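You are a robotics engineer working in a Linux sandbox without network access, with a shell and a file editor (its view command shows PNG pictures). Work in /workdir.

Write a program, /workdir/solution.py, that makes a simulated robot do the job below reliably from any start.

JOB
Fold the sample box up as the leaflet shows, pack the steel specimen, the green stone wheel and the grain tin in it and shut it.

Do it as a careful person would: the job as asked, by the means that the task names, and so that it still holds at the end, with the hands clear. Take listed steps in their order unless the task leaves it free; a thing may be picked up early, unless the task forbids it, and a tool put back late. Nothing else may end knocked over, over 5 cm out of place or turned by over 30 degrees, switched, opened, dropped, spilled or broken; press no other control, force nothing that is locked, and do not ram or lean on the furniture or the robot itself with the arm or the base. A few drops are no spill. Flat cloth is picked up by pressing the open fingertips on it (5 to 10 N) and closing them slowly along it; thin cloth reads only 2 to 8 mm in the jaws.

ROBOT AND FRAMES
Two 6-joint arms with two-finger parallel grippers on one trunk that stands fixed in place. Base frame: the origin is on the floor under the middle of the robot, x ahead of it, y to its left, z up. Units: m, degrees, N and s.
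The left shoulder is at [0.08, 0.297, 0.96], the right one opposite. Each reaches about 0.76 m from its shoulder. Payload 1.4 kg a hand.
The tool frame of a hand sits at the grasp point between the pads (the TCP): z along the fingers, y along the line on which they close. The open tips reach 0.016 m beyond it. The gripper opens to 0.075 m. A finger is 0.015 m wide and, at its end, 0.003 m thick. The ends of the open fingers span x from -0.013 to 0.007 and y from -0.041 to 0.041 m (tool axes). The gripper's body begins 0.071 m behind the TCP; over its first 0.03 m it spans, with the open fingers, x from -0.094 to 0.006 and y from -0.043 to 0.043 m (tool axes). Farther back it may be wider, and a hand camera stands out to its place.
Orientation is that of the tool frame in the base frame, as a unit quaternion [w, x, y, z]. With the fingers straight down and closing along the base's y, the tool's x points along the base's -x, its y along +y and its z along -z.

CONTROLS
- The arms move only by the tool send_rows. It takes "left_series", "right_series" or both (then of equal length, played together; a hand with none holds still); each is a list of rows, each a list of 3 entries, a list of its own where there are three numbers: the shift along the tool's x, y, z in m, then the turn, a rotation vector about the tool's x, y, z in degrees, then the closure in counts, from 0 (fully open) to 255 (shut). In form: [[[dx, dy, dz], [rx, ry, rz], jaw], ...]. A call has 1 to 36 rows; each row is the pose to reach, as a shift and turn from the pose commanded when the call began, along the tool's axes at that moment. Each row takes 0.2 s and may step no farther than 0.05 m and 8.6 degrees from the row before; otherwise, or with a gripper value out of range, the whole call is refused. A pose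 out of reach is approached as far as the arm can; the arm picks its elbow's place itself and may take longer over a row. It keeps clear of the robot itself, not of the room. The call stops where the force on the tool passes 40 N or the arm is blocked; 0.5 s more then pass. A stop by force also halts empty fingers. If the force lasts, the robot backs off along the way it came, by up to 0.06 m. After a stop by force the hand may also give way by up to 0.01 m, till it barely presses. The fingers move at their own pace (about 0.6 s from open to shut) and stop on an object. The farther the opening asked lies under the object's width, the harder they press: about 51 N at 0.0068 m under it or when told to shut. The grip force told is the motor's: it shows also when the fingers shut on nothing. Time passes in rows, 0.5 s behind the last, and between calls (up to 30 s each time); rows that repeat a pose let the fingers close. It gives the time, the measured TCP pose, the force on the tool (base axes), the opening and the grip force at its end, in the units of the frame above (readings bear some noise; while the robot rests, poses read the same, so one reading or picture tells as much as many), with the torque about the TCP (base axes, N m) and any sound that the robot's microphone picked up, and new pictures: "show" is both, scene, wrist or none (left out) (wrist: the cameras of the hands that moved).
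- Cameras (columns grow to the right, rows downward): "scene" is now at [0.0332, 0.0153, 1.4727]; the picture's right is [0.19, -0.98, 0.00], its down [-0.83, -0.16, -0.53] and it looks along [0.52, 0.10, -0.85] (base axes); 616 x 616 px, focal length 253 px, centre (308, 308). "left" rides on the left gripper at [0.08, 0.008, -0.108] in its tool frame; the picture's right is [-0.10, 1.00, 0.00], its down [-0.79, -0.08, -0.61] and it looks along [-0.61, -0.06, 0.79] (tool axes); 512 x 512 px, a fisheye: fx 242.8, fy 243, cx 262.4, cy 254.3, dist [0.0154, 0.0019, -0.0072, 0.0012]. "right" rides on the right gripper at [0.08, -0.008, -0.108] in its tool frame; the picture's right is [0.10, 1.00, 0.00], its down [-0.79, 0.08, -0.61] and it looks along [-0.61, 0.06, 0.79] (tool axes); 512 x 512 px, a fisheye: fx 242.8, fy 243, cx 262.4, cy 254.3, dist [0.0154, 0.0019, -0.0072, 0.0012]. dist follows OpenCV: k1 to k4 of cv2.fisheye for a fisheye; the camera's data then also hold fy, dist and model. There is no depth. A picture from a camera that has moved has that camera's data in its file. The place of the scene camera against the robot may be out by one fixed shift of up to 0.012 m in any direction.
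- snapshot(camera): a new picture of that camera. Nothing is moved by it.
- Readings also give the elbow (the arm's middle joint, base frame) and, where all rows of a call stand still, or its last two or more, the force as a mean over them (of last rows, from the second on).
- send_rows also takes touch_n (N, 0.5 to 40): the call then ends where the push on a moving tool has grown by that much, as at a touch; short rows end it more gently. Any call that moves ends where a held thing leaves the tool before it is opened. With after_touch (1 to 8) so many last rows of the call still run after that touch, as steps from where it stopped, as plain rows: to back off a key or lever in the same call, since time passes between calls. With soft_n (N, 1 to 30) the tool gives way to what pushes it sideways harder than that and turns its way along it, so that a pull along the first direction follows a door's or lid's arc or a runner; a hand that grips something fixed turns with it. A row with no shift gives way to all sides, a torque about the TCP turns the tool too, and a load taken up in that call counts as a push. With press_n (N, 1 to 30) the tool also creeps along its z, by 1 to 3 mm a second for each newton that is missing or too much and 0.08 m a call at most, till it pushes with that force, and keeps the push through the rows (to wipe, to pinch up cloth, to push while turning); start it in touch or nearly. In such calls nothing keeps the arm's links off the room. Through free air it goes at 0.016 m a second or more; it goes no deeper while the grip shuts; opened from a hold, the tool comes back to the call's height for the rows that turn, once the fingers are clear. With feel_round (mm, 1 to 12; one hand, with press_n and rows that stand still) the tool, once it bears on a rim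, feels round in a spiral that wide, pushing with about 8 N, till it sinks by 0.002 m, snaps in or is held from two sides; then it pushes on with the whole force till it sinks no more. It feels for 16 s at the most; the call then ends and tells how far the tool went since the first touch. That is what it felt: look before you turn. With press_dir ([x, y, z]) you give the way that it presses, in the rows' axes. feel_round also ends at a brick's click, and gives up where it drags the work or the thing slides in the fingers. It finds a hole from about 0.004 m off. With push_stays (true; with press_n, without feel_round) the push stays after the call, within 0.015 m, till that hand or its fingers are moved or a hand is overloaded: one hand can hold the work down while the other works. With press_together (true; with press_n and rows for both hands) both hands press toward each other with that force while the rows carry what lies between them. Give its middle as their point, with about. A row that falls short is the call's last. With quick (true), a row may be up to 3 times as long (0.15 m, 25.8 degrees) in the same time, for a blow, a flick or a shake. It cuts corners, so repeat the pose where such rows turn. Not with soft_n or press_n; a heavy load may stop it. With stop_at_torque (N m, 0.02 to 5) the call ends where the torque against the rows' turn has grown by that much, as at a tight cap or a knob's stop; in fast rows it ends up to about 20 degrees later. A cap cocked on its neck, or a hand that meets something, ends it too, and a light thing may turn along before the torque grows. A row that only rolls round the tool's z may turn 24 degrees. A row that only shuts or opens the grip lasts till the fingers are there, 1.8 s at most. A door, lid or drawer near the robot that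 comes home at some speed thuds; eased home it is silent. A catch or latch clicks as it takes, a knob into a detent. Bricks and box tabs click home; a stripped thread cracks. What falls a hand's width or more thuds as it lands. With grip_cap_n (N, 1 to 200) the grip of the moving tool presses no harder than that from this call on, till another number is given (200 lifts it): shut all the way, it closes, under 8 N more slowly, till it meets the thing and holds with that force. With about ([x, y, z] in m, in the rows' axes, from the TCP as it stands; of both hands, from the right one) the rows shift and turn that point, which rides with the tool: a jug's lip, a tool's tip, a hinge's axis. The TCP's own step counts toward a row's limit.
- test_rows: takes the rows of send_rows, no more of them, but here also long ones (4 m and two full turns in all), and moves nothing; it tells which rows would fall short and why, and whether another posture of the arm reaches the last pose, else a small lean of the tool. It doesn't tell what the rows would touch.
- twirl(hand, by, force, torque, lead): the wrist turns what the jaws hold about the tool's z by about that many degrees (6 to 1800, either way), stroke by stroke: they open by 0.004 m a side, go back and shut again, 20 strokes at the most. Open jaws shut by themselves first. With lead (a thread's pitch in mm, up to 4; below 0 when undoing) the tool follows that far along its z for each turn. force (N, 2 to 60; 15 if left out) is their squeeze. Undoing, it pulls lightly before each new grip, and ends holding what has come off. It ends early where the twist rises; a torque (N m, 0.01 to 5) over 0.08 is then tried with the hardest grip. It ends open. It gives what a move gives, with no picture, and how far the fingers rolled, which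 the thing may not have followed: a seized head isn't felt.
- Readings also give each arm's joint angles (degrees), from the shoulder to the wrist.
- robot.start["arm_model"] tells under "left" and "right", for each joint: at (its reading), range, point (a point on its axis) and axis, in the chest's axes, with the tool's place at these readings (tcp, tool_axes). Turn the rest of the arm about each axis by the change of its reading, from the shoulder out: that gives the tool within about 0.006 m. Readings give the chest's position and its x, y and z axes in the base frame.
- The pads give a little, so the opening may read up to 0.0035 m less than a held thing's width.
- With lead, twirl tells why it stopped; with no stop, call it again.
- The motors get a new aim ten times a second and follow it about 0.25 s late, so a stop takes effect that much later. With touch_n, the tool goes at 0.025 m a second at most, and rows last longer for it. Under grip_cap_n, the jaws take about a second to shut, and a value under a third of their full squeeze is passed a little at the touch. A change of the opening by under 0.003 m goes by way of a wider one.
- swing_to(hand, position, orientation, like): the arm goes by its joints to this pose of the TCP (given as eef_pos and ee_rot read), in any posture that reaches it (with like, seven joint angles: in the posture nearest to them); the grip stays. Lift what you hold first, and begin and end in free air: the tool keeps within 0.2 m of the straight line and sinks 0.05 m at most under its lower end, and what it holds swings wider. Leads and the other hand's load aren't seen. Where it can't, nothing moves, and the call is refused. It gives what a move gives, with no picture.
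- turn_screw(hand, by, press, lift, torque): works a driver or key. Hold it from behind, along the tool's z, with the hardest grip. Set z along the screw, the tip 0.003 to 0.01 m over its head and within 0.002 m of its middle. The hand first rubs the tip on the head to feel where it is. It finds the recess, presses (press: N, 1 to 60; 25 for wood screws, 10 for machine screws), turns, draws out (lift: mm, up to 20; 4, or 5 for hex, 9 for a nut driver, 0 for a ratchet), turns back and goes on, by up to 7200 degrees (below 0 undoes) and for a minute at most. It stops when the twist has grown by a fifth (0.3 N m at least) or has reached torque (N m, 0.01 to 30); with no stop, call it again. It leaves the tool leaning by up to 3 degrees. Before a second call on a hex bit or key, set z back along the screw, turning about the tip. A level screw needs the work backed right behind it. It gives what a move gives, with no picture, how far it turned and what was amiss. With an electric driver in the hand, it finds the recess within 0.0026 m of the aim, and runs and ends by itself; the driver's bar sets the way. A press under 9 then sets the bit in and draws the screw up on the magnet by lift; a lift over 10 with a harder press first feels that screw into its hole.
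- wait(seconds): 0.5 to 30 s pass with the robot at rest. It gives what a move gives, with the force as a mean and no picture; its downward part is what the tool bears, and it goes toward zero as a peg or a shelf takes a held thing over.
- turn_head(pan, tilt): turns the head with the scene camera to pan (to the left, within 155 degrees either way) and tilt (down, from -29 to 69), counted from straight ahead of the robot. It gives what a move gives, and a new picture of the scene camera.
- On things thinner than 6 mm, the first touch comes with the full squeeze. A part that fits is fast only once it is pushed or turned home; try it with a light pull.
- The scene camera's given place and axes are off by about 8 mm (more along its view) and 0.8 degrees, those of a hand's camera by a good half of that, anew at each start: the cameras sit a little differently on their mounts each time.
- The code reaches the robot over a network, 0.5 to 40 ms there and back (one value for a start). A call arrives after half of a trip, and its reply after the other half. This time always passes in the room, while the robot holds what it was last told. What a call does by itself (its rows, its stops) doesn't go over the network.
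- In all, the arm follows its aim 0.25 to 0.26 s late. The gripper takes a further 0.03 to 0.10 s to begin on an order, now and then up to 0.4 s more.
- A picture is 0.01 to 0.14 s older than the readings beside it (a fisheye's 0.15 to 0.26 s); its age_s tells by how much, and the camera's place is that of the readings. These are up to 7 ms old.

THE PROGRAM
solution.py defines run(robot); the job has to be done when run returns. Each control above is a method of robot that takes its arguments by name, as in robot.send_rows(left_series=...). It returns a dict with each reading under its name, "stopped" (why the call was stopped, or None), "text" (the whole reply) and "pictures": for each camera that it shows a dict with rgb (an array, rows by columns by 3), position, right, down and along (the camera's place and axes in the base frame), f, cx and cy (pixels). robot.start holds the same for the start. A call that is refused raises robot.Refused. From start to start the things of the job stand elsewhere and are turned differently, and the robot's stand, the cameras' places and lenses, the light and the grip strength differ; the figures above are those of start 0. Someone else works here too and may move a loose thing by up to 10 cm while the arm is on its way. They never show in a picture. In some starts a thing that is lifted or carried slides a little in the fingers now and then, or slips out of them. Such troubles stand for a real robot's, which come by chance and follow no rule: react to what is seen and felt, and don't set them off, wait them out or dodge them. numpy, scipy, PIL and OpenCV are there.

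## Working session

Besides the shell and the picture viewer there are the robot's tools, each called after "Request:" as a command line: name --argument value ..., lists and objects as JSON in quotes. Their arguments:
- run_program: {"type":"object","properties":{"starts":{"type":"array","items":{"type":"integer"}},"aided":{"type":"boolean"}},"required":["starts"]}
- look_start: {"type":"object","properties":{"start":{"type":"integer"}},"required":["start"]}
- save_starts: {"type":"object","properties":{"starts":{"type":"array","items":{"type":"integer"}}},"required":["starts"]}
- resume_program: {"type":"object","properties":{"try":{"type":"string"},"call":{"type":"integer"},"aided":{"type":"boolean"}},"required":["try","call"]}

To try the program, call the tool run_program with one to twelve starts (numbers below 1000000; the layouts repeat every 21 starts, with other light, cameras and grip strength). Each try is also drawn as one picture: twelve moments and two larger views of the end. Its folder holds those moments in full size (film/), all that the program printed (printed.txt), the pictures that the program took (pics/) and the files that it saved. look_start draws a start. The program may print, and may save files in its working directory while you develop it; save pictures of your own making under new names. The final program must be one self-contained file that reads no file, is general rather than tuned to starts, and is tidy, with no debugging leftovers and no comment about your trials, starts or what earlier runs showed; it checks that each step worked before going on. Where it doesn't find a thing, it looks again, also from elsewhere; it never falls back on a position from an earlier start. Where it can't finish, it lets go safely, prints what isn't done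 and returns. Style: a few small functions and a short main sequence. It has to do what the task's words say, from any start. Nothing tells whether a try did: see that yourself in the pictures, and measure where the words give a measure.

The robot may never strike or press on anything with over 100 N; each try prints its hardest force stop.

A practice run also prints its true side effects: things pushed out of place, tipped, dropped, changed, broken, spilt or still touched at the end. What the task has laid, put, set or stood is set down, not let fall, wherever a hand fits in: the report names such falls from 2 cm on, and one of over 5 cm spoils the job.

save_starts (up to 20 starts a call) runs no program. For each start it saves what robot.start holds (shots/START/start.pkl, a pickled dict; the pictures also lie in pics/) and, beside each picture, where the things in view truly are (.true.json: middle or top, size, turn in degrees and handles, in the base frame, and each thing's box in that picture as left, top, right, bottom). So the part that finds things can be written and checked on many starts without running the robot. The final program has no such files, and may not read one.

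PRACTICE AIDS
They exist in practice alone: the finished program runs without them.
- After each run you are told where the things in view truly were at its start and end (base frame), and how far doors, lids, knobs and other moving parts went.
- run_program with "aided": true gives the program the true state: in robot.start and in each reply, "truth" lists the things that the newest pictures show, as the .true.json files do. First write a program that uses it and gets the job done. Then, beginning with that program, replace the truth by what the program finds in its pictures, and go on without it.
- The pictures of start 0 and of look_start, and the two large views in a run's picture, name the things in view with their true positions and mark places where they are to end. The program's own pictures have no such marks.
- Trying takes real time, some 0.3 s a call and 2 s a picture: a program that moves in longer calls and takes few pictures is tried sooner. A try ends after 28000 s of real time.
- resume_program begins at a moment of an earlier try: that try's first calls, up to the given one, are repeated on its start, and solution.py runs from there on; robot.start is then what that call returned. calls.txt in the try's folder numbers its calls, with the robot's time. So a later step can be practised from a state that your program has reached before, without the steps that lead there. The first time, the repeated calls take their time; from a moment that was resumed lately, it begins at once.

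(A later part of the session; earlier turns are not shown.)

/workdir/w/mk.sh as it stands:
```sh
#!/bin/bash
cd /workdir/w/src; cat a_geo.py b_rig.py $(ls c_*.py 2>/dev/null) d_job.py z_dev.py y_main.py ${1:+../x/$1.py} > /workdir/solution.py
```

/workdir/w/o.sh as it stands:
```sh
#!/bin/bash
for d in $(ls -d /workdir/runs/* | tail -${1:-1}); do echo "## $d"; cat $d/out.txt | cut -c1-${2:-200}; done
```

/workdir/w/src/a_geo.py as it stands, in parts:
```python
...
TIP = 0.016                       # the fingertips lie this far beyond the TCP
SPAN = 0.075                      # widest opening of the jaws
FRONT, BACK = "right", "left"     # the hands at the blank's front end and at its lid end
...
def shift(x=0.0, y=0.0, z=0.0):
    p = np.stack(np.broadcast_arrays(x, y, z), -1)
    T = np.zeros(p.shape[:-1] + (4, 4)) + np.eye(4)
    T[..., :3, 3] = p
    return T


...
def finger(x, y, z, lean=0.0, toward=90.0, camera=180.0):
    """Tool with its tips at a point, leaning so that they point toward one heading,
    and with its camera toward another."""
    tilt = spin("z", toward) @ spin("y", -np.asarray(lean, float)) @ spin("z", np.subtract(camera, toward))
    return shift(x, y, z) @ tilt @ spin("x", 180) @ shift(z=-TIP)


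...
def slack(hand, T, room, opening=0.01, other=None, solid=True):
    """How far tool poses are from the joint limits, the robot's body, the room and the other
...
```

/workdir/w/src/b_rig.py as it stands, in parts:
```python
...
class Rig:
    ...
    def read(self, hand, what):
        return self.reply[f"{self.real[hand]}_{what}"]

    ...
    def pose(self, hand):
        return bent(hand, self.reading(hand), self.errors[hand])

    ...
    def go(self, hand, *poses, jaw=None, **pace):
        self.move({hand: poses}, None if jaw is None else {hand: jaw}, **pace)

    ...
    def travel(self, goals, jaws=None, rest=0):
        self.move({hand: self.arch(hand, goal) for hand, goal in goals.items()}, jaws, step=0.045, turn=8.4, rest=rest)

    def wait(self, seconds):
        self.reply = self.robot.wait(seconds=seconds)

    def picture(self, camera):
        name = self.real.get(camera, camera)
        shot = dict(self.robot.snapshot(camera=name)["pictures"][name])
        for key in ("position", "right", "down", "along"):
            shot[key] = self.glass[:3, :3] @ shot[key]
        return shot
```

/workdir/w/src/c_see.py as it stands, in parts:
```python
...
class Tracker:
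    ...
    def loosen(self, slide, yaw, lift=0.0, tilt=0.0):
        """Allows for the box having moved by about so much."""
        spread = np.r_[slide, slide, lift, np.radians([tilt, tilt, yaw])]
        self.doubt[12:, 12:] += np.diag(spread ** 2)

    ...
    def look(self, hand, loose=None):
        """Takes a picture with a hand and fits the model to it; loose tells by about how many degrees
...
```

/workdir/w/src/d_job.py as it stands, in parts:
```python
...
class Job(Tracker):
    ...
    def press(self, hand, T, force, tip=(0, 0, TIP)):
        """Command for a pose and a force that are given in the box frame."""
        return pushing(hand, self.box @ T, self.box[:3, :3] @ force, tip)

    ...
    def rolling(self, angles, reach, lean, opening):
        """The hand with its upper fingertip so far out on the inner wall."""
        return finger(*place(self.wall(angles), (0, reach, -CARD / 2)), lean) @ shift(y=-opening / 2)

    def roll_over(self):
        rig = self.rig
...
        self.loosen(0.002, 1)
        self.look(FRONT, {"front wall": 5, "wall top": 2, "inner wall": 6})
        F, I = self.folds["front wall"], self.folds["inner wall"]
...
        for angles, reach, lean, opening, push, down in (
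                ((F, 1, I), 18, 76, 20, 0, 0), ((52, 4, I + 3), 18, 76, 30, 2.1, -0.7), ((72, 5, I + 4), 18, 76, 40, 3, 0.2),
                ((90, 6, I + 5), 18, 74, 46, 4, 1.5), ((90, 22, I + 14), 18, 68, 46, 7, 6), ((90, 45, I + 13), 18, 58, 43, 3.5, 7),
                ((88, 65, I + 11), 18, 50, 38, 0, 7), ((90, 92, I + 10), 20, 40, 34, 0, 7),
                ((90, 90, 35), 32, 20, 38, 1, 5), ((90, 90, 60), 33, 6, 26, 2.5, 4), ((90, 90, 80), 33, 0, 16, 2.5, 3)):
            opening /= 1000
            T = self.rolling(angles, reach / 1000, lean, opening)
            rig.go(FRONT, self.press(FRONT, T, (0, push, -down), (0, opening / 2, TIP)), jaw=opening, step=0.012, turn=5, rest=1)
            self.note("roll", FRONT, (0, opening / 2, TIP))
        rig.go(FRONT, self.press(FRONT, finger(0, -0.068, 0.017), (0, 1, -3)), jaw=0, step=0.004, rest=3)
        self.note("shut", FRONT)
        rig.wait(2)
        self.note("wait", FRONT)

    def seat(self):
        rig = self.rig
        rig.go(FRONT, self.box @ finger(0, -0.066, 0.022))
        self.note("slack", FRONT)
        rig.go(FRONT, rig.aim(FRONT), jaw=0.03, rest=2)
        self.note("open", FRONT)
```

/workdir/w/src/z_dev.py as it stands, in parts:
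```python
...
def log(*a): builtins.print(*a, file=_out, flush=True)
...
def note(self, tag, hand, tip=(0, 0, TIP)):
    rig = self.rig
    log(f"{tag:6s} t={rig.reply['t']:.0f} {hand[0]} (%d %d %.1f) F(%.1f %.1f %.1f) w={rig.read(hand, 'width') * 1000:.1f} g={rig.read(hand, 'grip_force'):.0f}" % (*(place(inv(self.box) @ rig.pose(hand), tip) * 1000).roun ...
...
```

```bash
cd /workdir/w; python - <<'E'
p='src/d_job.py'; s=open(p).read()
i=s.index("    def roll_over(self):"); j=s.index("    def seat(self):")
s=s[:i]+'''    def roll(self, *steps):
        for angles, reach, lean, opening, push, down in steps:
            opening /= 1000
            T = self.rolling(angles, reach / 1000, lean, opening)
            self.rig.go(FRONT, self.press(FRONT, T, (0, push, -down), (0, opening / 2, TIP)), jaw=opening, step=0.012, turn=5, rest=1)
            self.note("roll", FRONT, (0, opening / 2, TIP))

    def square_sides(self):
        """The back hand presses on the tips of both back ears and draws them together."""
        rig = self.rig
        def on_ears(z):
            return finger(0, 0.073, z, 25, 270, 90) @ shift(0.003)
        rig.go(BACK, self.hold, shift(z=0.09) @ self.hold)
        log(slack(BACK, self.box @ on_ears(np.array([0.045, 0.08])), self.room, SPAN, rig.pose(FRONT)))
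        rig.travel({BACK: self.box @ on_ears(0.075)}, {BACK: SPAN})
        rig.go(BACK, self.box @ on_ears(0.05), self.press(BACK, on_ears(0.047), -3 * Z), step=0.012)
        self.note("ears", BACK)
        rig.go(BACK, *(self.press(BACK, on_ears(z), -f * Z) for z, f in ((0.045, 6), (0.042, 10))), jaw=(0.069, 0.063), rest=2)
        self.note("drawn", BACK)

    def roll_over(self):
        rig = self.rig
        rig.go(FRONT, self.box @ shift(z=0.02) @ self.rolling((32, 1, 14), 0.035, 76, 0.025) @ shift(z=-0.05), rest=1)
        self.loosen(0.002, 1)
        self.look(FRONT, {"front wall": 5, "wall top": 2, "inner wall": 6})
        F, I = self.folds["front wall"], self.folds["inner wall"]
        rig.go(FRONT, self.box @ self.rolling((F, 1, I), 0.018, 76, 0.02) @ shift(z=-0.04), jaw=0.02)
        self.roll(((F, 1, I), 18, 76, 20, 0, 0), ((52, 4, I + 3), 18, 76, 30, 2.1, -0.7), ((72, 5, I + 4), 18, 76, 40, 3, 0.2),
                  ((90, 6, I + 5), 18, 74, 46, 4, 1.5), ((90, 22, I + 14), 18, 68, 46, 7, 6), ((90, 45, I + 13), 18, 58, 43, 3.5, 7),
                  ((87, 50, I + 11), 18, 54, 42, 0, 6))
        self.square_sides()
        self.roll(((89, 70, I + 11), 18, 50, 38, 0, 7), ((90, 92, I + 10), 20, 40, 34, 0, 7),
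                  ((90, 90, 35), 32, 20, 38, 1, 5), ((90, 90, 60), 33, 6, 26, 2.5, 4), ((90, 90, 80), 33, 0, 16, 2.5, 3))
        rig.go(FRONT, self.press(FRONT, finger(0, -0.068, 0.017), (0, 1, -3)), jaw=0, step=0.004, rest=3)
        self.note("shut", FRONT)
        rig.wait(2)
        self.note("wait", FRONT)

'''+s[j:]
open(p,'w').write(s)
E
./mk.sh
```

```text
(no output)
```

Request:
resume_program --try "053_start18" --call 140 --aided true

```text
start 18: the program ran to its end; ended at 281 s after 28 calls; force stops 0; side effects: sample box front is still touched; sample box inner is still touched; picture: runs/054_start18/film.png
truly, at the start (base frame, m): sample box middle [0.359, 0.009, 0.741], turned 5.0 degrees; steel specimen middle [0.538, -0.221, 0.75], turned 108.0 degrees; sample box inside top [0.359, 0.011, 0.743], turned 5.0 degrees; green stone wheel middle [0.395, -0.275, 0.749], turned 56.0 degrees; grain tin middle [0.439, 0.456, 0.749], turned 141.0 degrees; sample box inner wall middle [0.372, -0.14, 0.741], turned to 0.0 degrees (shut 90.0, open 0.0); sample box lid middle [0.344, 0.195, 0.741], turned to 0.0 degrees (shut 90.0, open 0.0); sample box wall top middle [0.37, -0.113, 0.741], turned to -0.0 degrees (shut 90.0, open 0.0); sample box back wall middle [0.352, 0.105, 0.741], turned to -0.0 degrees (shut 90.0, open 0.0); sample box front wall middle [0.367, -0.086, 0.741], turned to -0.0 degrees (shut 90.0, open 0.0); sample box right lid wing middle [0.439, 0.206, 0.741], turned to 0.0 degrees (shut 90.0, open 0.0); sample box right back ear middle [0.457, 0.113, 0.741], turned to 0.0 degrees (shut 90.0, open 0.0); sample box left lid wing middle [0.249, 0.19, 0.741], turned to 0.0 degrees (shut 90.0, open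 0.0); sample box lid flap middle [0.337, 0.281, 0.741], turned to 0.0 degrees (shut 90.0, open 0.0); sample box left front ear middle [0.262, -0.096, 0.741], turned to -0.0 degrees (shut 90.0, open 0.0); sample box left back ear middle [0.246, 0.096, 0.741], turned to 0.0 degrees (shut 90.0, open 0.0)
truly, at the end (base frame, m): sample box middle [0.363, 0.105, 0.741], turned -6.0 degrees; steel specimen middle [0.538, -0.221, 0.75], turned 108.0 degrees; sample box inside top [0.363, 0.107, 0.743], turned -6.0 degrees; green stone wheel middle [0.394, -0.276, 0.749], turned 56.0 degrees; grain tin middle [0.439, 0.456, 0.749], turned 141.0 degrees; sample box inner wall middle [0.358, 0.054, 0.772], turned to 55.0 degrees (shut 90.0, open 0.0); sample box wall top middle [0.356, 0.036, 0.79], turned to 86.3 degrees (shut 90.0, open 0.0); sample box front wall middle [0.356, 0.033, 0.766], turned to 87.4 degrees (shut 90.0, open 0.0); sample box back wall middle [0.373, 0.201, 0.741], turned to -0.0 degrees (shut 90.0, open 0.0); sample box left front ear middle [0.304, 0.043, 0.766], turned to 89.4 degrees (shut 90.0, open 0.0); sample box right front ear middle [0.409, 0.032, 0.766], turned to 89.4 degrees (shut 90.0, open 0.0); sample box right back ear middle [0.426, 0.172, 0.766], turned to 80.9 degrees (shut 90.0, open 0.0); sample box left back ear middle [0.316, 0.184, 0.766], turned to 79.9 degrees (shut 90.0, open 0.0); sample box left side middle [0.282, 0.114, 0.766], turned to 89.2 degrees (shut 90.0, open 0.0); sample box right side middle [0.445, 0.097, 0.766], turned to 89.2 degrees (shut 90.0, open 0.0); sample box lid middle [0.383, 0.291, 0.741], turned to 0.0 degrees (shut 90.0, open 0.0)
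truly, parts that move: sample box inner wall turns from 90 (shut) to 0 (open) degrees: 0 at the start, 0 to 71.9 on the way, 55 at the end; sample box lid turns from 90 (shut) to 0 (open) degrees: 0 at the start, -0.1 to 0 on the way, 0 at the end; sample box wall top turns from 90 (shut) to 0 (open) degrees: -0 at the start, -0 to 98.1 on the way, 86.3 at the end; sample box back wall turns from 90 (shut) to 0 (open) degrees: -0 at the start, -0.8 to 1.2 on the way, -0 at the end; sample box front wall turns from 90 (shut) to 0 (open) degrees: -0 at the start, -1.6 to 92.9 on the way, 87.4 at the end; sample box right lid wing turns from 90 (shut) to 0 (open) degrees: 0 at the start, 0 to 0.6 on the way, 0.6 at the end; sample box right back ear turns from 90 (shut) to 0 (open) degrees: 0 at the start, 0 to 84.8 on the way, 80.9 at the end; sample box left lid wing turns from 90 (shut) to 0 (open) degrees: 0 at the start, 0 to 0.6 on the way, 0.5 at the end
```

```bash
cd /workdir/w; ./o.sh 1 150 | tail -n +7; head -30 $(ls -d /workdir/runs/* | tail -1)/stop.txt | cut -c1-200 | head -12
```

```text
roll   t=253 r (0 -63 74.8) F(0.4 -2.4 2.1) w=46.2 g=1 box(1 2) y0 z0 t0 Ef=90 ef=90 F=90 
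roll   t=254 r (0 -55 69.4) F(0.7 -2.9 5.8) w=46.8 g=2 box(1 2) y0 z0 t0 Ef=105 ef=102 T=13 I=24 
roll   t=255 r (0 -49 63.0) F(0.5 -2.8 6.8) w=43.9 g=2 box(1 2) y0 z0 t0 Ef=110 ef=107 F=93 T=30 I=26 
roll   t=256 r (0 -52 63.2) F(0.2 0.0 6.1) w=42.9 g=3 box(1 2) y0 z0 t0 Ef=99 ef=97 I=25 
[37.279 37.285]
ears   t=264 l (0 75 43.5) F(1.0 0.7 0.4) w=74.5 g=0 box(1 2) y0 z0 t0 
drawn  t=265 l (-2 80 37.8) F(0.9 0.7 7.2) w=62.2 g=0 box(1 2) y0 z0 t0 s=85 Ef=95 Eb=79 eb=78 
roll   t=266 r (0 -49 54.5) F(-0.0 -0.4 6.6) w=38.5 g=2 box(1 2) y0 z0 t0 ef=94 T=56 
roll   t=267 r (0 -47 41.6) F(-0.5 -0.3 5.8) w=34.8 g=2 box(1 2) y0 z0 t0 S=90 s=90 T=92 
roll   t=269 r (1 -34 32.7) F(0.1 0.5 3.5) w=38.0 g=1 box(1 2) y0 z0 t0 Ef=91 T=97 
    stopped in row 3 (right hand): the held thing left the tool; the commanded pose is now the []
roll   t=270 r (1 -42 23.3) F(-0.5 -2.6 5.3) w=23.7 g=3 box(1 4) y0 z0 t0 ef=90 F=90 I=52 
roll   t=272 r (1 -47 22.3) F(-0.0 -3.1 4.2) w=18.9 g=31 box(1 5) y0 z0 t0 Eb=82 eb=81 I=61 
shut   t=274 r (2 -55 22.3) F(0.0 -1.1 5.0) w=18.1 g=50 box(2 6) y0 z1 t0 I=63 
wait   t=276 r (2 -55 22.3) F(0.8 -0.8 4.6) w=18.1 g=50 box(2 6) y0 z1 t0 
==== seat (call 164)
slack  t=278 r (2 -57 25.4) F(0.6 -0.9 3.0) w=17.2 g=46 box(2 6) y0 z2 t1 Eb=85 T=90 I=72 B=1 
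open   t=280 r (1 -61 26.3) F(2.6 1.4 2.0) w=30.3 g=1 box(1 -4) y0 z0 t0 Eb=81 F=87 T=86 I=55 B=-0 
==== end2 (call 167)
t: 269.8
left_eef_pos: [0.3749, 0.1952, 0.7952]
left_ee_rot: [0.131, 0.724, 0.667, -0.113]
left_ft_force: [-0.6, -0.7, 1.8]
left_ft_torque: [-0.03, 0.0, 0.0]
left_width: 0.0624
left_grip_force: 0.1
left_joint angles: [16.1, 22.8, 0.0, 121.3, 29.6, 71.1, -77.5]
left_elbow: [0.1754, 0.264, 1.2017]
right_eef_pos: [0.3502, 0.0674, 0.7845]
right_ee_rot: [0.046, 0.035, 0.992, 0.111]
right_ft_force: [1.1, 1.7, 1.5]
```

```bash
cd /workdir/w; tail -n +13 /workdir/runs/054_start18/stop.txt | cut -c1-220 | head -14; python - <<'E'
p='src/d_job.py'; s=open(p).read()
i=s.index("    def seat(self):")
s=s[:i]+'''    def seat(self):
        rig = self.rig
        def jaws(lean, opening):
            return self.press(FRONT, finger(0, -0.072 + opening / 2, 0.012, lean), (0, 1, -2))
        rig.go(FRONT, jaws(-4, 0.032), jaw=0.032, rest=2)
        self.note("relax", FRONT)
        for lean, opening in ((-8, 0.022), (-4, 0.015), (0, 0.01), (2, 0.0)):
            rig.go(FRONT, jaws(lean, opening + 0.002), jaw=opening, rest=3)
            self.note("close", FRONT)
        rig.picture(FRONT)
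        rig.go(FRONT, self.box @ finger(0, -0.066, 0.015), jaw=0.03, rest=2)
        self.note("open", FRONT)
        rig.go(FRONT, self.box @ finger(0, -0.066, 0.08), rest=2)
        self.note("up", FRONT)
'''
open(p,'w').write(s)
E
./mk.sh
```

```text
right_ft_torque: [0.04, 0.05, 0.0]
right_width: 0.0284
right_grip_force: 1.0
right_joint angles: [45.9, 47.8, 0.0, 83.2, 36.0, 85.5, 50.5]
right_elbow: [0.2078, -0.1447, 1.1364]
right joints allow a turn about the tool's z of: [60.0, -170.0]
chest position: [0.0001, -0.0, 0.9599]
chest axes: [[1.0, 0.0, 0.0], [0.0, 1.0, 0.0], [0.0, 0.0, 1.0]]
head pan, tilt: [7.8, 63.3]
stopped in row 3 (right hand): the held thing left the tool; the commanded pose is now the measured one
```

Request:
resume_program --try "054_start18" --call 163 --aided true

```text
start 18: the program crashed; ended at 276 s after 0 calls; force stops 0; side effects: sample box front is still touched; sample box inner is still touched; sample box right back ear is still touched; sample box left back ear is still touched; picture: runs/055_start18/film.png
truly, at the start (base frame, m): sample box middle [0.359, 0.009, 0.741], turned 5.0 degrees; steel specimen middle [0.538, -0.221, 0.75], turned 108.0 degrees; sample box inside top [0.359, 0.011, 0.743], turned 5.0 degrees; green stone wheel middle [0.395, -0.275, 0.749], turned 56.0 degrees; grain tin middle [0.439, 0.456, 0.749], turned 141.0 degrees; sample box inner wall middle [0.372, -0.14, 0.741], turned to 0.0 degrees (shut 90.0, open 0.0); sample box lid middle [0.344, 0.195, 0.741], turned to 0.0 degrees (shut 90.0, open 0.0); sample box wall top middle [0.37, -0.113, 0.741], turned to -0.0 degrees (shut 90.0, open 0.0); sample box back wall middle [0.352, 0.105, 0.741], turned to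 -0.0 degrees (shut 90.0, open 0.0); sample box front wall middle [0.367, -0.086, 0.741], turned to -0.0 degrees (shut 90.0, open 0.0); sample box right lid wing middle [0.439, 0.206, 0.741], turned to 0.0 degrees (shut 90.0, open 0.0); sample box right back ear middle [0.457, 0.113, 0.741], turned to 0.0 degrees (shut 90.0, open 0.0); sample box left lid wing middle [0.249, 0.19, 0.741], turned to 0.0 degrees (shut 90.0, open 0.0); sample box lid flap middle [0.337, 0.281, 0.741], turned to 0.0 degrees (shut 90.0, open 0.0); sample box left front ear middle [0.262, -0.096, 0.741], turned to -0.0 degrees (shut 90.0, open 0.0); sample box left back ear middle [0.246, 0.096, 0.741], turned to 0.0 degrees (shut 90.0, open 0.0)
truly, at the end (base frame, m): sample box middle [0.365, 0.115, 0.742], turned -6.0 degrees; steel specimen middle [0.538, -0.221, 0.75], turned 108.0 degrees; sample box inside top [0.365, 0.117, 0.743], turned -6.0 degrees; green stone wheel middle [0.394, -0.276, 0.749], turned 56.0 degrees; grain tin middle [0.439, 0.456, 0.749], turned 141.0 degrees; sample box wall top middle [0.358, 0.047, 0.79], turned to 96.2 degrees (shut 90.0, open 0.0); sample box inner wall middle [0.359, 0.059, 0.767], turned to 63.3 degrees (shut 90.0, open 0.0); sample box front wall middle [0.358, 0.044, 0.766], turned to 88.7 degrees (shut 90.0, open 0.0); sample box left front ear middle [0.306, 0.053, 0.766], turned to 89.6 degrees (shut 90.0, open 0.0); sample box back wall middle [0.375, 0.211, 0.741], turned to 0.3 degrees (shut 90.0, open 0.0); sample box right front ear middle [0.41, 0.042, 0.766], turned to 89.6 degrees (shut 90.0, open 0.0); sample box right back ear middle [0.427, 0.181, 0.765], turned to 84.0 degrees (shut 90.0, open 0.0); sample box left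 back ear middle [0.318, 0.193, 0.765], turned to 81.9 degrees (shut 90.0, open 0.0); sample box left side middle [0.284, 0.124, 0.766], turned to 90.5 degrees (shut 90.0, open 0.0); sample box right side middle [0.446, 0.107, 0.766], turned to 90.4 degrees (shut 90.0, open 0.0); sample box lid middle [0.384, 0.301, 0.742], turned to -0.1 degrees (shut 90.0, open 0.0)
truly, parts that move: sample box inner wall turns from 90 (shut) to 0 (open) degrees: 0 at the start, 0 to 63.3 on the way, 63.3 at the end; sample box lid turns from 90 (shut) to 0 (open) degrees: 0 at the start, -0.1 to 0 on the way, -0.1 at the end; sample box wall top turns from 90 (shut) to 0 (open) degrees: -0 at the start, -0 to 98.1 on the way, 96.2 at the end; sample box back wall turns from 90 (shut) to 0 (open) degrees: -0 at the start, -0 to 0.3 on the way, 0.3 at the end; sample box front wall turns from 90 (shut) to 0 (open) degrees: -0 at the start, -0 to 92.9 on the way, 88.7 at the end; sample box right lid wing turns from 90 (shut) to 0 (open) degrees: 0 at the start, 0 to 0 on the way, 0 at the end; sample box right back ear turns from 90 (shut) to 0 (open) degrees: 0 at the start, 0 to 84 on the way, 84 at the end; sample box left lid wing turns from 90 (shut) to 0 (open) degrees: 0 at the start, 0 to 0 on the way, 0 at the end
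no checkpoint
```

```bash
cd /workdir/w; ./o.sh 1 150
```

```text
## /workdir/runs/055_start18
```

```bash
cd /workdir; ls; ls w w/src runs | head -150; wc -l w/src/*.py
```

```text
pics
runs
shots
solution.py
start0
w
runs:
002_start12
003_start12
004_start12
005_start12
006_start12
007_start12
008_start12
009_start12
010_start12
011_start12
012_start12
013_start12
014_start12
015_start12
016_start12
017_start12
018_start12
019_start12
020_start12
021_start12
022_start3
023_start3
024_start2
025_start18
026_start18
027_start10
027_start18
028_start18
029_start18
030_start18
031_start18
032_start18
033_start18
034_start18
035_start18
036_start18
037_start18
038_start18
039_start18
040_start18
041_start18
042_start18
043_start18
044_start18
045_start18
046_start18
047_start18
048_start18
049_start18
050_start18
051_start18
052_start18
053_start18
054_start18
055_start18

w:
S.py
a.png
all.png
cal_10.pkl
cal_18.pkl
cam.py
e1.py
e10.py
e11.py
e12.py
e13.py
e14.py
e15.py
e2.py
e3.py
e4.py
e5.py
e6.py
e7.py
e8.py
e9.py
kin.py
leaf.png
lib0.py
lib1.py
mk.sh
mock.py
mock2.py
mont.py
o.sh
opt.py
opt2.py
opt3.py
p2.py
p3.py
plan.py
r1.py
rect.pkl
src
st1.py
st2.py
st3.py
t1.py
tab.py
truth.py
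v1.py
v2.py
v3.py
v4.py
v5.py
v6.py
v7.py
x

w/src:
a_geo.py
b_rig.py
c_see.py
d_job.py
y_main.py
z_dev.py
  233 w/src/a_geo.py
  102 w/src/b_rig.py
  202 w/src/c_see.py
  377 w/src/d_job.py
   19 w/src/y_main.py
   77 w/src/z_dev.py
 1010 total
```

```bash
cd /workdir/w/src; cat a_geo.py b_rig.py
```

```text
"""Folds the sample box as the leaflet shows, packs the three goods and shuts it.

All planning is done for a blank whose lid points to the robot's left; if it points
to the right, Rig mirrors the whole world. Poses are 4x4 matrices (or arrays of them).
Box frame: origin on the table under the middle of the base, y toward the lid.
"""
import re

import cv2
import numpy as np
from numpy.linalg import inv, norm
from scipy.linalg import block_diag
from scipy.optimize import least_squares
from scipy.spatial.transform import Rotation

TABLE = 0.74
CARD = 0.003
TIP = 0.016                       # the fingertips lie this far beyond the TCP
SPAN = 0.075                      # widest opening of the jaws
FRONT, BACK = "right", "left"     # the hands at the blank's front end and at its lid end
OTHER = {FRONT: BACK, BACK: FRONT}
X, Y, Z = np.eye(3)


class Trouble(Exception):
    """A step did not work out."""


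# ---------------------------------------------------------------- poses

def shift(x=0.0, y=0.0, z=0.0):
    p = np.stack(np.broadcast_arrays(x, y, z), -1)
    T = np.zeros(p.shape[:-1] + (4, 4)) + np.eye(4)
    T[..., :3, 3] = p
    return T


def spin(axis, degrees):
    a = np.radians(degrees)
    T = np.zeros(np.shape(a) + (4, 4)) + np.eye(4)
    i, j = ("xyz".index(axis) + 1) % 3, ("xyz".index(axis) + 2) % 3
    T[..., i, i] = T[..., j, j] = np.cos(a)
    T[..., j, i], T[..., i, j] = np.sin(a), -np.sin(a)
    return T


def twist(move, turn):
    T = shift(*np.moveaxis(move, -1, 0))
    T[..., :3, :3] = Rotation.from_rotvec(np.array(turn)).as_matrix()
    return T


def turn_of(T):
    return Rotation.from_matrix(T[:3, :3]).as_rotvec()


def apply(T, points):
    return np.asarray(points) @ np.swapaxes(T[..., :3, :3], -1, -2) + T[..., None, :3, 3]


def place(T, point=(0, 0, 0)):
    return T[..., :3, :3] @ np.asarray(point, float) + T[..., :3, 3]


def between(A, B, s):
    T = A @ twist((0, 0, 0), turn_of(inv(A) @ B) * s)
    T[:3, 3] = place(A) * (1 - s) + place(B) * s
    return T


def on_table(x, y, yaw):
    return shift(x, y, TABLE) @ spin("z", yaw)


def yaw_of(T):
    return np.degrees(np.arctan2(-T[..., 0, 1], T[..., 1, 1]))


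def planar(T):
    return shift(T[0, 3], T[1, 3]) @ spin("z", yaw_of(T))


def finger(x, y, z, lean=0.0, toward=90.0, camera=180.0):
    """Tool with its tips at a point, leaning so that they point toward one heading,
    and with its camera toward another."""
    tilt = spin("z", toward) @ spin("y", -np.asarray(lean, float)) @ spin("z", np.subtract(camera, toward))
    return shift(x, y, z) @ tilt @ spin("x", 180) @ shift(z=-TIP)


def pinch(u, v, slant, side):
    """Tool that pinches a panel from its free edge, in the panel's frame: tips at (u, v)."""
    T = np.eye(4)
    T[:3, :3] = np.c_[side * X, side * Z, -Y]
    return shift(u, v) @ spin("z", slant) @ T @ shift(z=-TIP)


# ---------------------------------------------------------------- the blank

def mirrored(half):
    return half + [(-u, v) for u, v in half[::-1]]


def handed(outline, sign):
    return [(sign * u, v) for u, v in outline[::sign]]


def ear(length):
    return [(22, 0), (22, length - 21), (12, length), (-22, length), (-22, 0)]


WING = [(60, 0), (55, 10), (45, 20.5), (33, 29), (17, 37), (-45, 37), (-60, 0)]

# name: parent, middle of the hinge (mm), heading away from it, outline about the hinge (mm)
SHEET = {
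    "base": (None, (0, 0), 90, mirrored([(81.5, -71.5), (81.5, 71.5)])),
    "front wall": ("base", (0, -71.5), -90, mirrored([(82, 0), (82, 48.2)])),
    "wall top": ("front wall", (0, -119.7), -90, mirrored([(78.5, 0), (78, 6.7)])),
    "inner wall": ("wall top", (0, -126.4), -90, mirrored([(78, 0), (75.5, 44.6)])),
    "back wall": ("base", (0, 71.5), 90, mirrored([(82, 0), (82, 48)])),
    "lid": ("back wall", (0, 119.5), 90, mirrored([(77, 0), (77, 132.9)])),
    "flap": ("lid", (0, 252.4), 90, mirrored([(69, 0), (56, 40)])),
}
for side, s in (("far", 1), ("near", -1)):
    SHEET[side + " side"] = ("base", (s * 81.5, 0), 90 - s * 90, mirrored([(68, 0), (68, 48)]))
    SHEET[side + " front ear"] = (side + " side", (s * 106, -68), -90, handed(ear(57.3), -s))
    SHEET[side + " back ear"] = (side + " side", (s * 106, 68), 90, handed(ear(55.3), s))
    SHEET[side + " wing"] = ("lid", (s * 77, 186), 90 - s * 90, handed(WING, s))
    SHEET[side + " tab"] = ("inner wall", (s * 45, -171), -90, mirrored([(17.5, 0), (16, 2.7)]))


PANELS = list(SHEET)
FLAT = {name: shift(x / 1000, y / 1000, CARD / 2) @ spin("z", heading - 90)
        for name, (_, (x, y), heading, _) in SHEET.items()}
HINGE = {name: inv(FLAT[parent]) @ FLAT[name] for name, (parent, *_) in SHEET.items() if parent}
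CREASES = [name for name in HINGE if "tab" not in name]


def panel(name, folds):
    """Frame of a panel in the box frame: x along its hinge, y outward, z off its inner face."""
    if name == "base":
        return FLAT[name]
    return panel(SHEET[name][0], folds) @ HINGE[name] @ spin("x", folds.get(name, 0))


def all_panels(folds):
    return np.stack(np.broadcast_arrays(*(panel(name, folds) for name in PANELS)), -3)


def corners(folds):
    return np.vstack([apply(panel(name, folds), [(u / 1000, v / 1000, 0) for u, v in SHEET[name][3]])
                      for name in SHEET])


# ---------------------------------------------------------------- the arms

SHOULDER = {"left": np.array([0.06, 0.3, 0.96]), "right": np.array([0.06, -0.3, 0.96])}
UPPER, LOWER, WRIST, ELBOW_SET = 0.264, 0.2522, 0.074, 13.76
STIFFNESS = np.radians([80, 80, 80, 10, 10, 10])      # N m per degree
LINKS = (((0, 0, 0), "z"), ((0.02, 0, 0), "y"), ((0, 0, 0.264), "y"),
         ((0.245, 0, 0.06), "y"), ((WRIST, 0, 0), "z"), ((0, 0, 0), "x"))
FLANGE = shift(0.1663, 0, -0.044) @ spin("y", 90)


def joints(hand, T):
    """Joint angles for tool poses, and how much of the arm's length is left over."""
    w = place(T @ inv(FLANGE)) - SHOULDER[hand]
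    swing = np.degrees(np.arctan2(w[..., 1], w[..., 0]))
    R = spin("z", -swing) @ T
    pitch = np.arctan2(-R[..., 2, 2], R[..., 0, 2])
    yaw = np.degrees(np.arcsin(np.clip(R[..., 1, 2], -1, 1)))
    R = spin("z", -yaw) @ spin("y", -np.degrees(pitch)) @ R
    roll = np.degrees(np.arctan2(R[..., 2, 1], R[..., 1, 1]))
    out = np.hypot(w[..., 0], w[..., 1]) - WRIST * np.cos(pitch) - 0.02
    up = w[..., 2] + WRIST * np.sin(pitch)
    bend = np.arccos(np.clip((out ** 2 + up ** 2 - UPPER ** 2 - LOWER ** 2) / (2 * UPPER * LOWER), -1, 1))
    lift = np.degrees(np.arctan2(out, up) - np.arctan2(LOWER * np.sin(bend), UPPER + LOWER * np.cos(bend)))
    elbow = np.degrees(bend) + ELBOW_SET - 90
    q = np.stack([swing, lift, elbow, np.degrees(pitch) - lift - elbow, yaw, roll], -1)
    return q, UPPER + LOWER - np.hypot(out, up)


def links(hand, q):
    """Frames of the six joints and of the tool."""
    frames = [shift(*SHOULDER[hand])]
    for i, (offset, axis) in enumerate(LINKS):
        frames.append(frames[-1] @ shift(*offset) @ spin(axis, q[..., i]))
    return frames[1:] + [frames[-1] @ FLANGE]


def bent(hand, T, errors):
    """Where a tool pose gets to when the joints are off by some degrees."""
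    return links(hand, joints(hand, T)[0] + errors)[-1]


def pushing(hand, T, force, tip=(0, 0, TIP)):
    """The command under which the soft arm stands at T and pushes with a force."""
    torque = [(np.cross(place(T, tip) - place(F), force) * F[..., :3, "xyz".index(axis)]).sum(-1)
              for F, (_, axis) in zip(links(hand, joints(hand, T)[0]), LINKS)]
    return bent(hand, T, np.stack(torque, -1) / STIFFNESS)


def balls(hand, T, opening=0.01):
    """Centres and radii of balls that cover the hand and the forearm."""
    body = [(-0.044, 0, z, 0.033) for z in (-0.185, -0.155, -0.125)]
    body += [(x, y, -0.086, 0.021) for x in (-0.078, -0.044, -0.01) for y in (-0.028, 0, 0.028)]
    body += [(0.039, 0, -0.137, 0.009), (0.066, 0, -0.126, 0.009), (0.088, 0, -0.118, 0.022)]
    body += [(x, s * (opening / 2 + y), z, r) for s in (-1, 1) for x, y, z, r in
             ((-0.01, 0.007, -0.03, 0.013), (-0.008, 0.01, -0.058, 0.016), (-0.045, 0.006, -0.05, 0.014),
              (-0.032, 0.004, -0.024, 0.009), (-0.066, 0.007, -0.06, 0.012))]
    body = np.array(body)
    frames = links(hand, joints(hand, T)[0])
    forearm = apply(frames[2], np.linspace((0, 0, 0), LINKS[3][0], 4))
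    motor = apply(frames[3], [(WRIST, 0, 0.045), (WRIST, 0, 0.075)])
    return (np.concatenate([apply(T, body[:, :3]), forearm, motor], -2),
            np.r_[body[:, 3], 0.055, 0.045, 0.045, 0.05, 0.036, 0.036])


def slack(hand, T, room, opening=0.01, other=None, solid=True):
    """How far tool poses are from the joint limits, the robot's body, the room and the other
    hand's poses, in degrees or millimetres, whichever is least."""
    q, spare = joints(hand, T)
    centres, radii = balls(hand, T, opening)
    ahead, height = centres[..., 0], centres[..., 2]
    gaps = [np.hypot(np.maximum(ahead - 0.155, 0), np.maximum(height - 0.895, 0)) - radii]
    if solid:
        gaps += [height - radii - TABLE + 0.015, room.to_leaflet(centres) - radii + 0.01]
    if other is not None:
        theirs, their_radii = balls(OTHER[hand], other)
        squares = ((centres ** 2).sum(-1)[..., None] + (theirs ** 2).sum(-1)[..., None, :]
                   - 2 * centres @ np.swapaxes(theirs, -1, -2))
        gaps.append((np.sqrt(np.maximum(squares, 0)) - their_radii).min(-1) - radii - 0.008)
    limits = [88 - abs(q[..., 3]), 88 - abs(q[..., 4]), 118 - abs(q[..., 5]), 82 - q[..., 2], spare * 1000]
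    return np.min(np.broadcast_arrays(*limits, *(g.min(-1) * 1000 for g in gaps)), 0)


# ---------------------------------------------------------------- the robot

class Rig:
    """Moves the hands through poses, in the real world or in its mirror image."""

    def __init__(self, robot):
        self.robot, self.reply = robot, robot.start
        self.glass, self.real = np.eye(4), {FRONT: FRONT, BACK: BACK}
        self.errors = {hand: np.zeros(6) for hand in OTHER}     # true joint angles less their readings
        self.sent = {hand: self.reading(hand) for hand in OTHER}
        self.jaw = {hand: SPAN for hand in OTHER}

    def mirror(self):
        self.glass, self.real = np.diag([1.0, -1, 1, 1]), OTHER
        self.sent = {hand: self.glass @ self.sent[OTHER[hand]] @ self.glass for hand in OTHER}
        self.jaw = {hand: self.jaw[OTHER[hand]] for hand in OTHER}

    def read(self, hand, what):
        return self.reply[f"{self.real[hand]}_{what}"]

    def reading(self, hand):
        w, x, y, z = self.read(hand, "ee_rot")
        T = twist(self.read(hand, "eef_pos"), Rotation.from_quat([x, y, z, w]).as_rotvec())
        return self.glass @ T @ self.glass

    def pose(self, hand):
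        return bent(hand, self.reading(hand), self.errors[hand])

    def aim(self, hand):
        return bent(hand, self.sent[hand], self.errors[hand])

    def force(self, hand):
        return self.glass[:3, :3] @ self.read(hand, "ft_force")

    def move(self, paths, jaws=None, step=0.03, turn=7.0, rest=0):
        """Takes the hands through their lists of poses, in step with each other. A hand's entry
        in jaws is one opening for the whole way, or one for each pose."""
        rows = {hand: list(zip(bent(hand, np.array(poses), -self.errors[hand]),
                               np.broadcast_to((jaws or {}).get(hand, self.jaw[hand]), len(poses))))
                for hand, poses in paths.items()}
        rows = {hand: found + found[-1:] * rest for hand, found in rows.items()}
        while any(rows.values()):
            rows = self.subdivide(rows, step, turn)
            done = self.send({hand: found[:36] for hand, found in rows.items()})
            rows = {hand: found[done:] for hand, found in rows.items()}

    def subdivide(self, goals, step, turn):
        rows = {hand: [(self.sent[hand], None)] for hand in goals}
        for goal in zip(*goals.values()):
            legs = [(rows[hand][-1][0], B, jaw) for hand, (B, jaw) in zip(goals, goal)]
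            count = int(max(max(norm(place(A) - place(B)) / step, np.degrees(norm(turn_of(inv(A) @ B))) / turn)
                            for A, B, _ in legs) - 1e-6) + 1
            for hand, (A, B, jaw) in zip(goals, legs):
                rows[hand] += [(between(A, B, (i + 1) / count), jaw) for i in range(count)]
        return {hand: found[1:] for hand, found in rows.items()}

    def send(self, rows):
        """Plays rows, and tells how many of them are done. Card that slides out of the jaws only interrupts."""
        series = {}
        for hand, found in rows.items():
            steps = [(self.glass @ inv(self.sent[hand]) @ T @ self.glass, jaw) for T, jaw in found]
            series[self.real[hand] + "_series"] = [
                [place(D).tolist(), np.degrees(turn_of(D)).tolist(), int(round(255 * (1 - jaw / SPAN)))]
                for D, jaw in steps]
        self.reply = self.robot.send_rows(**series)
        fault = self.reply["stopped"] or next((v for k, v in self.reply.items() if "out of reach" in k), None)
        for hand, found in rows.items():
            self.sent[hand], self.jaw[hand] = self.reading(hand) if fault else found[-1][0], found[-1][1]
        if not fault:
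            return len(found)
        log('   ', fault[:90], [l[:150] for l in self.reply['text'].splitlines() if 'out of reach' in l])
        open('stop.txt','a').write(self.reply['text']+'\n')
        if "left the tool" not in fault:
            raise Trouble(fault)
        return int(re.search(r"row (\d+)", fault)[1]) - 1

    def go(self, hand, *poses, jaw=None, **pace):
        self.move({hand: poses}, None if jaw is None else {hand: jaw}, **pace)

    def arch(self, hand, goal, count=6):
        """Poses on the way to a goal by way of the joints, nowhere lower than the straight line."""
        start, end = joints(hand, self.aim(hand))[0], joints(hand, goal)[0]
        s = np.linspace(0, 1, count + 1)[1:-1]
        way = links(hand, start + s[:, None] * (end - start))[-1]
        floor = self.aim(hand)[2, 3] * (1 - s) + goal[2, 3] * s
        way[:, 2, 3] = np.maximum(way[:, 2, 3], floor)
        return [*way, goal]

    def travel(self, goals, jaws=None, rest=0):
        self.move({hand: self.arch(hand, goal) for hand, goal in goals.items()}, jaws, step=0.045, turn=8.4, rest=rest)

    def wait(self, seconds):
        self.reply = self.robot.wait(seconds=seconds)

    def picture(self, camera):
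        name = self.real.get(camera, camera)
        shot = dict(self.robot.snapshot(camera=name)["pictures"][name])
        for key in ("position", "right", "down", "along"):
            shot[key] = self.glass[:3, :3] @ shot[key]
        return shot
```

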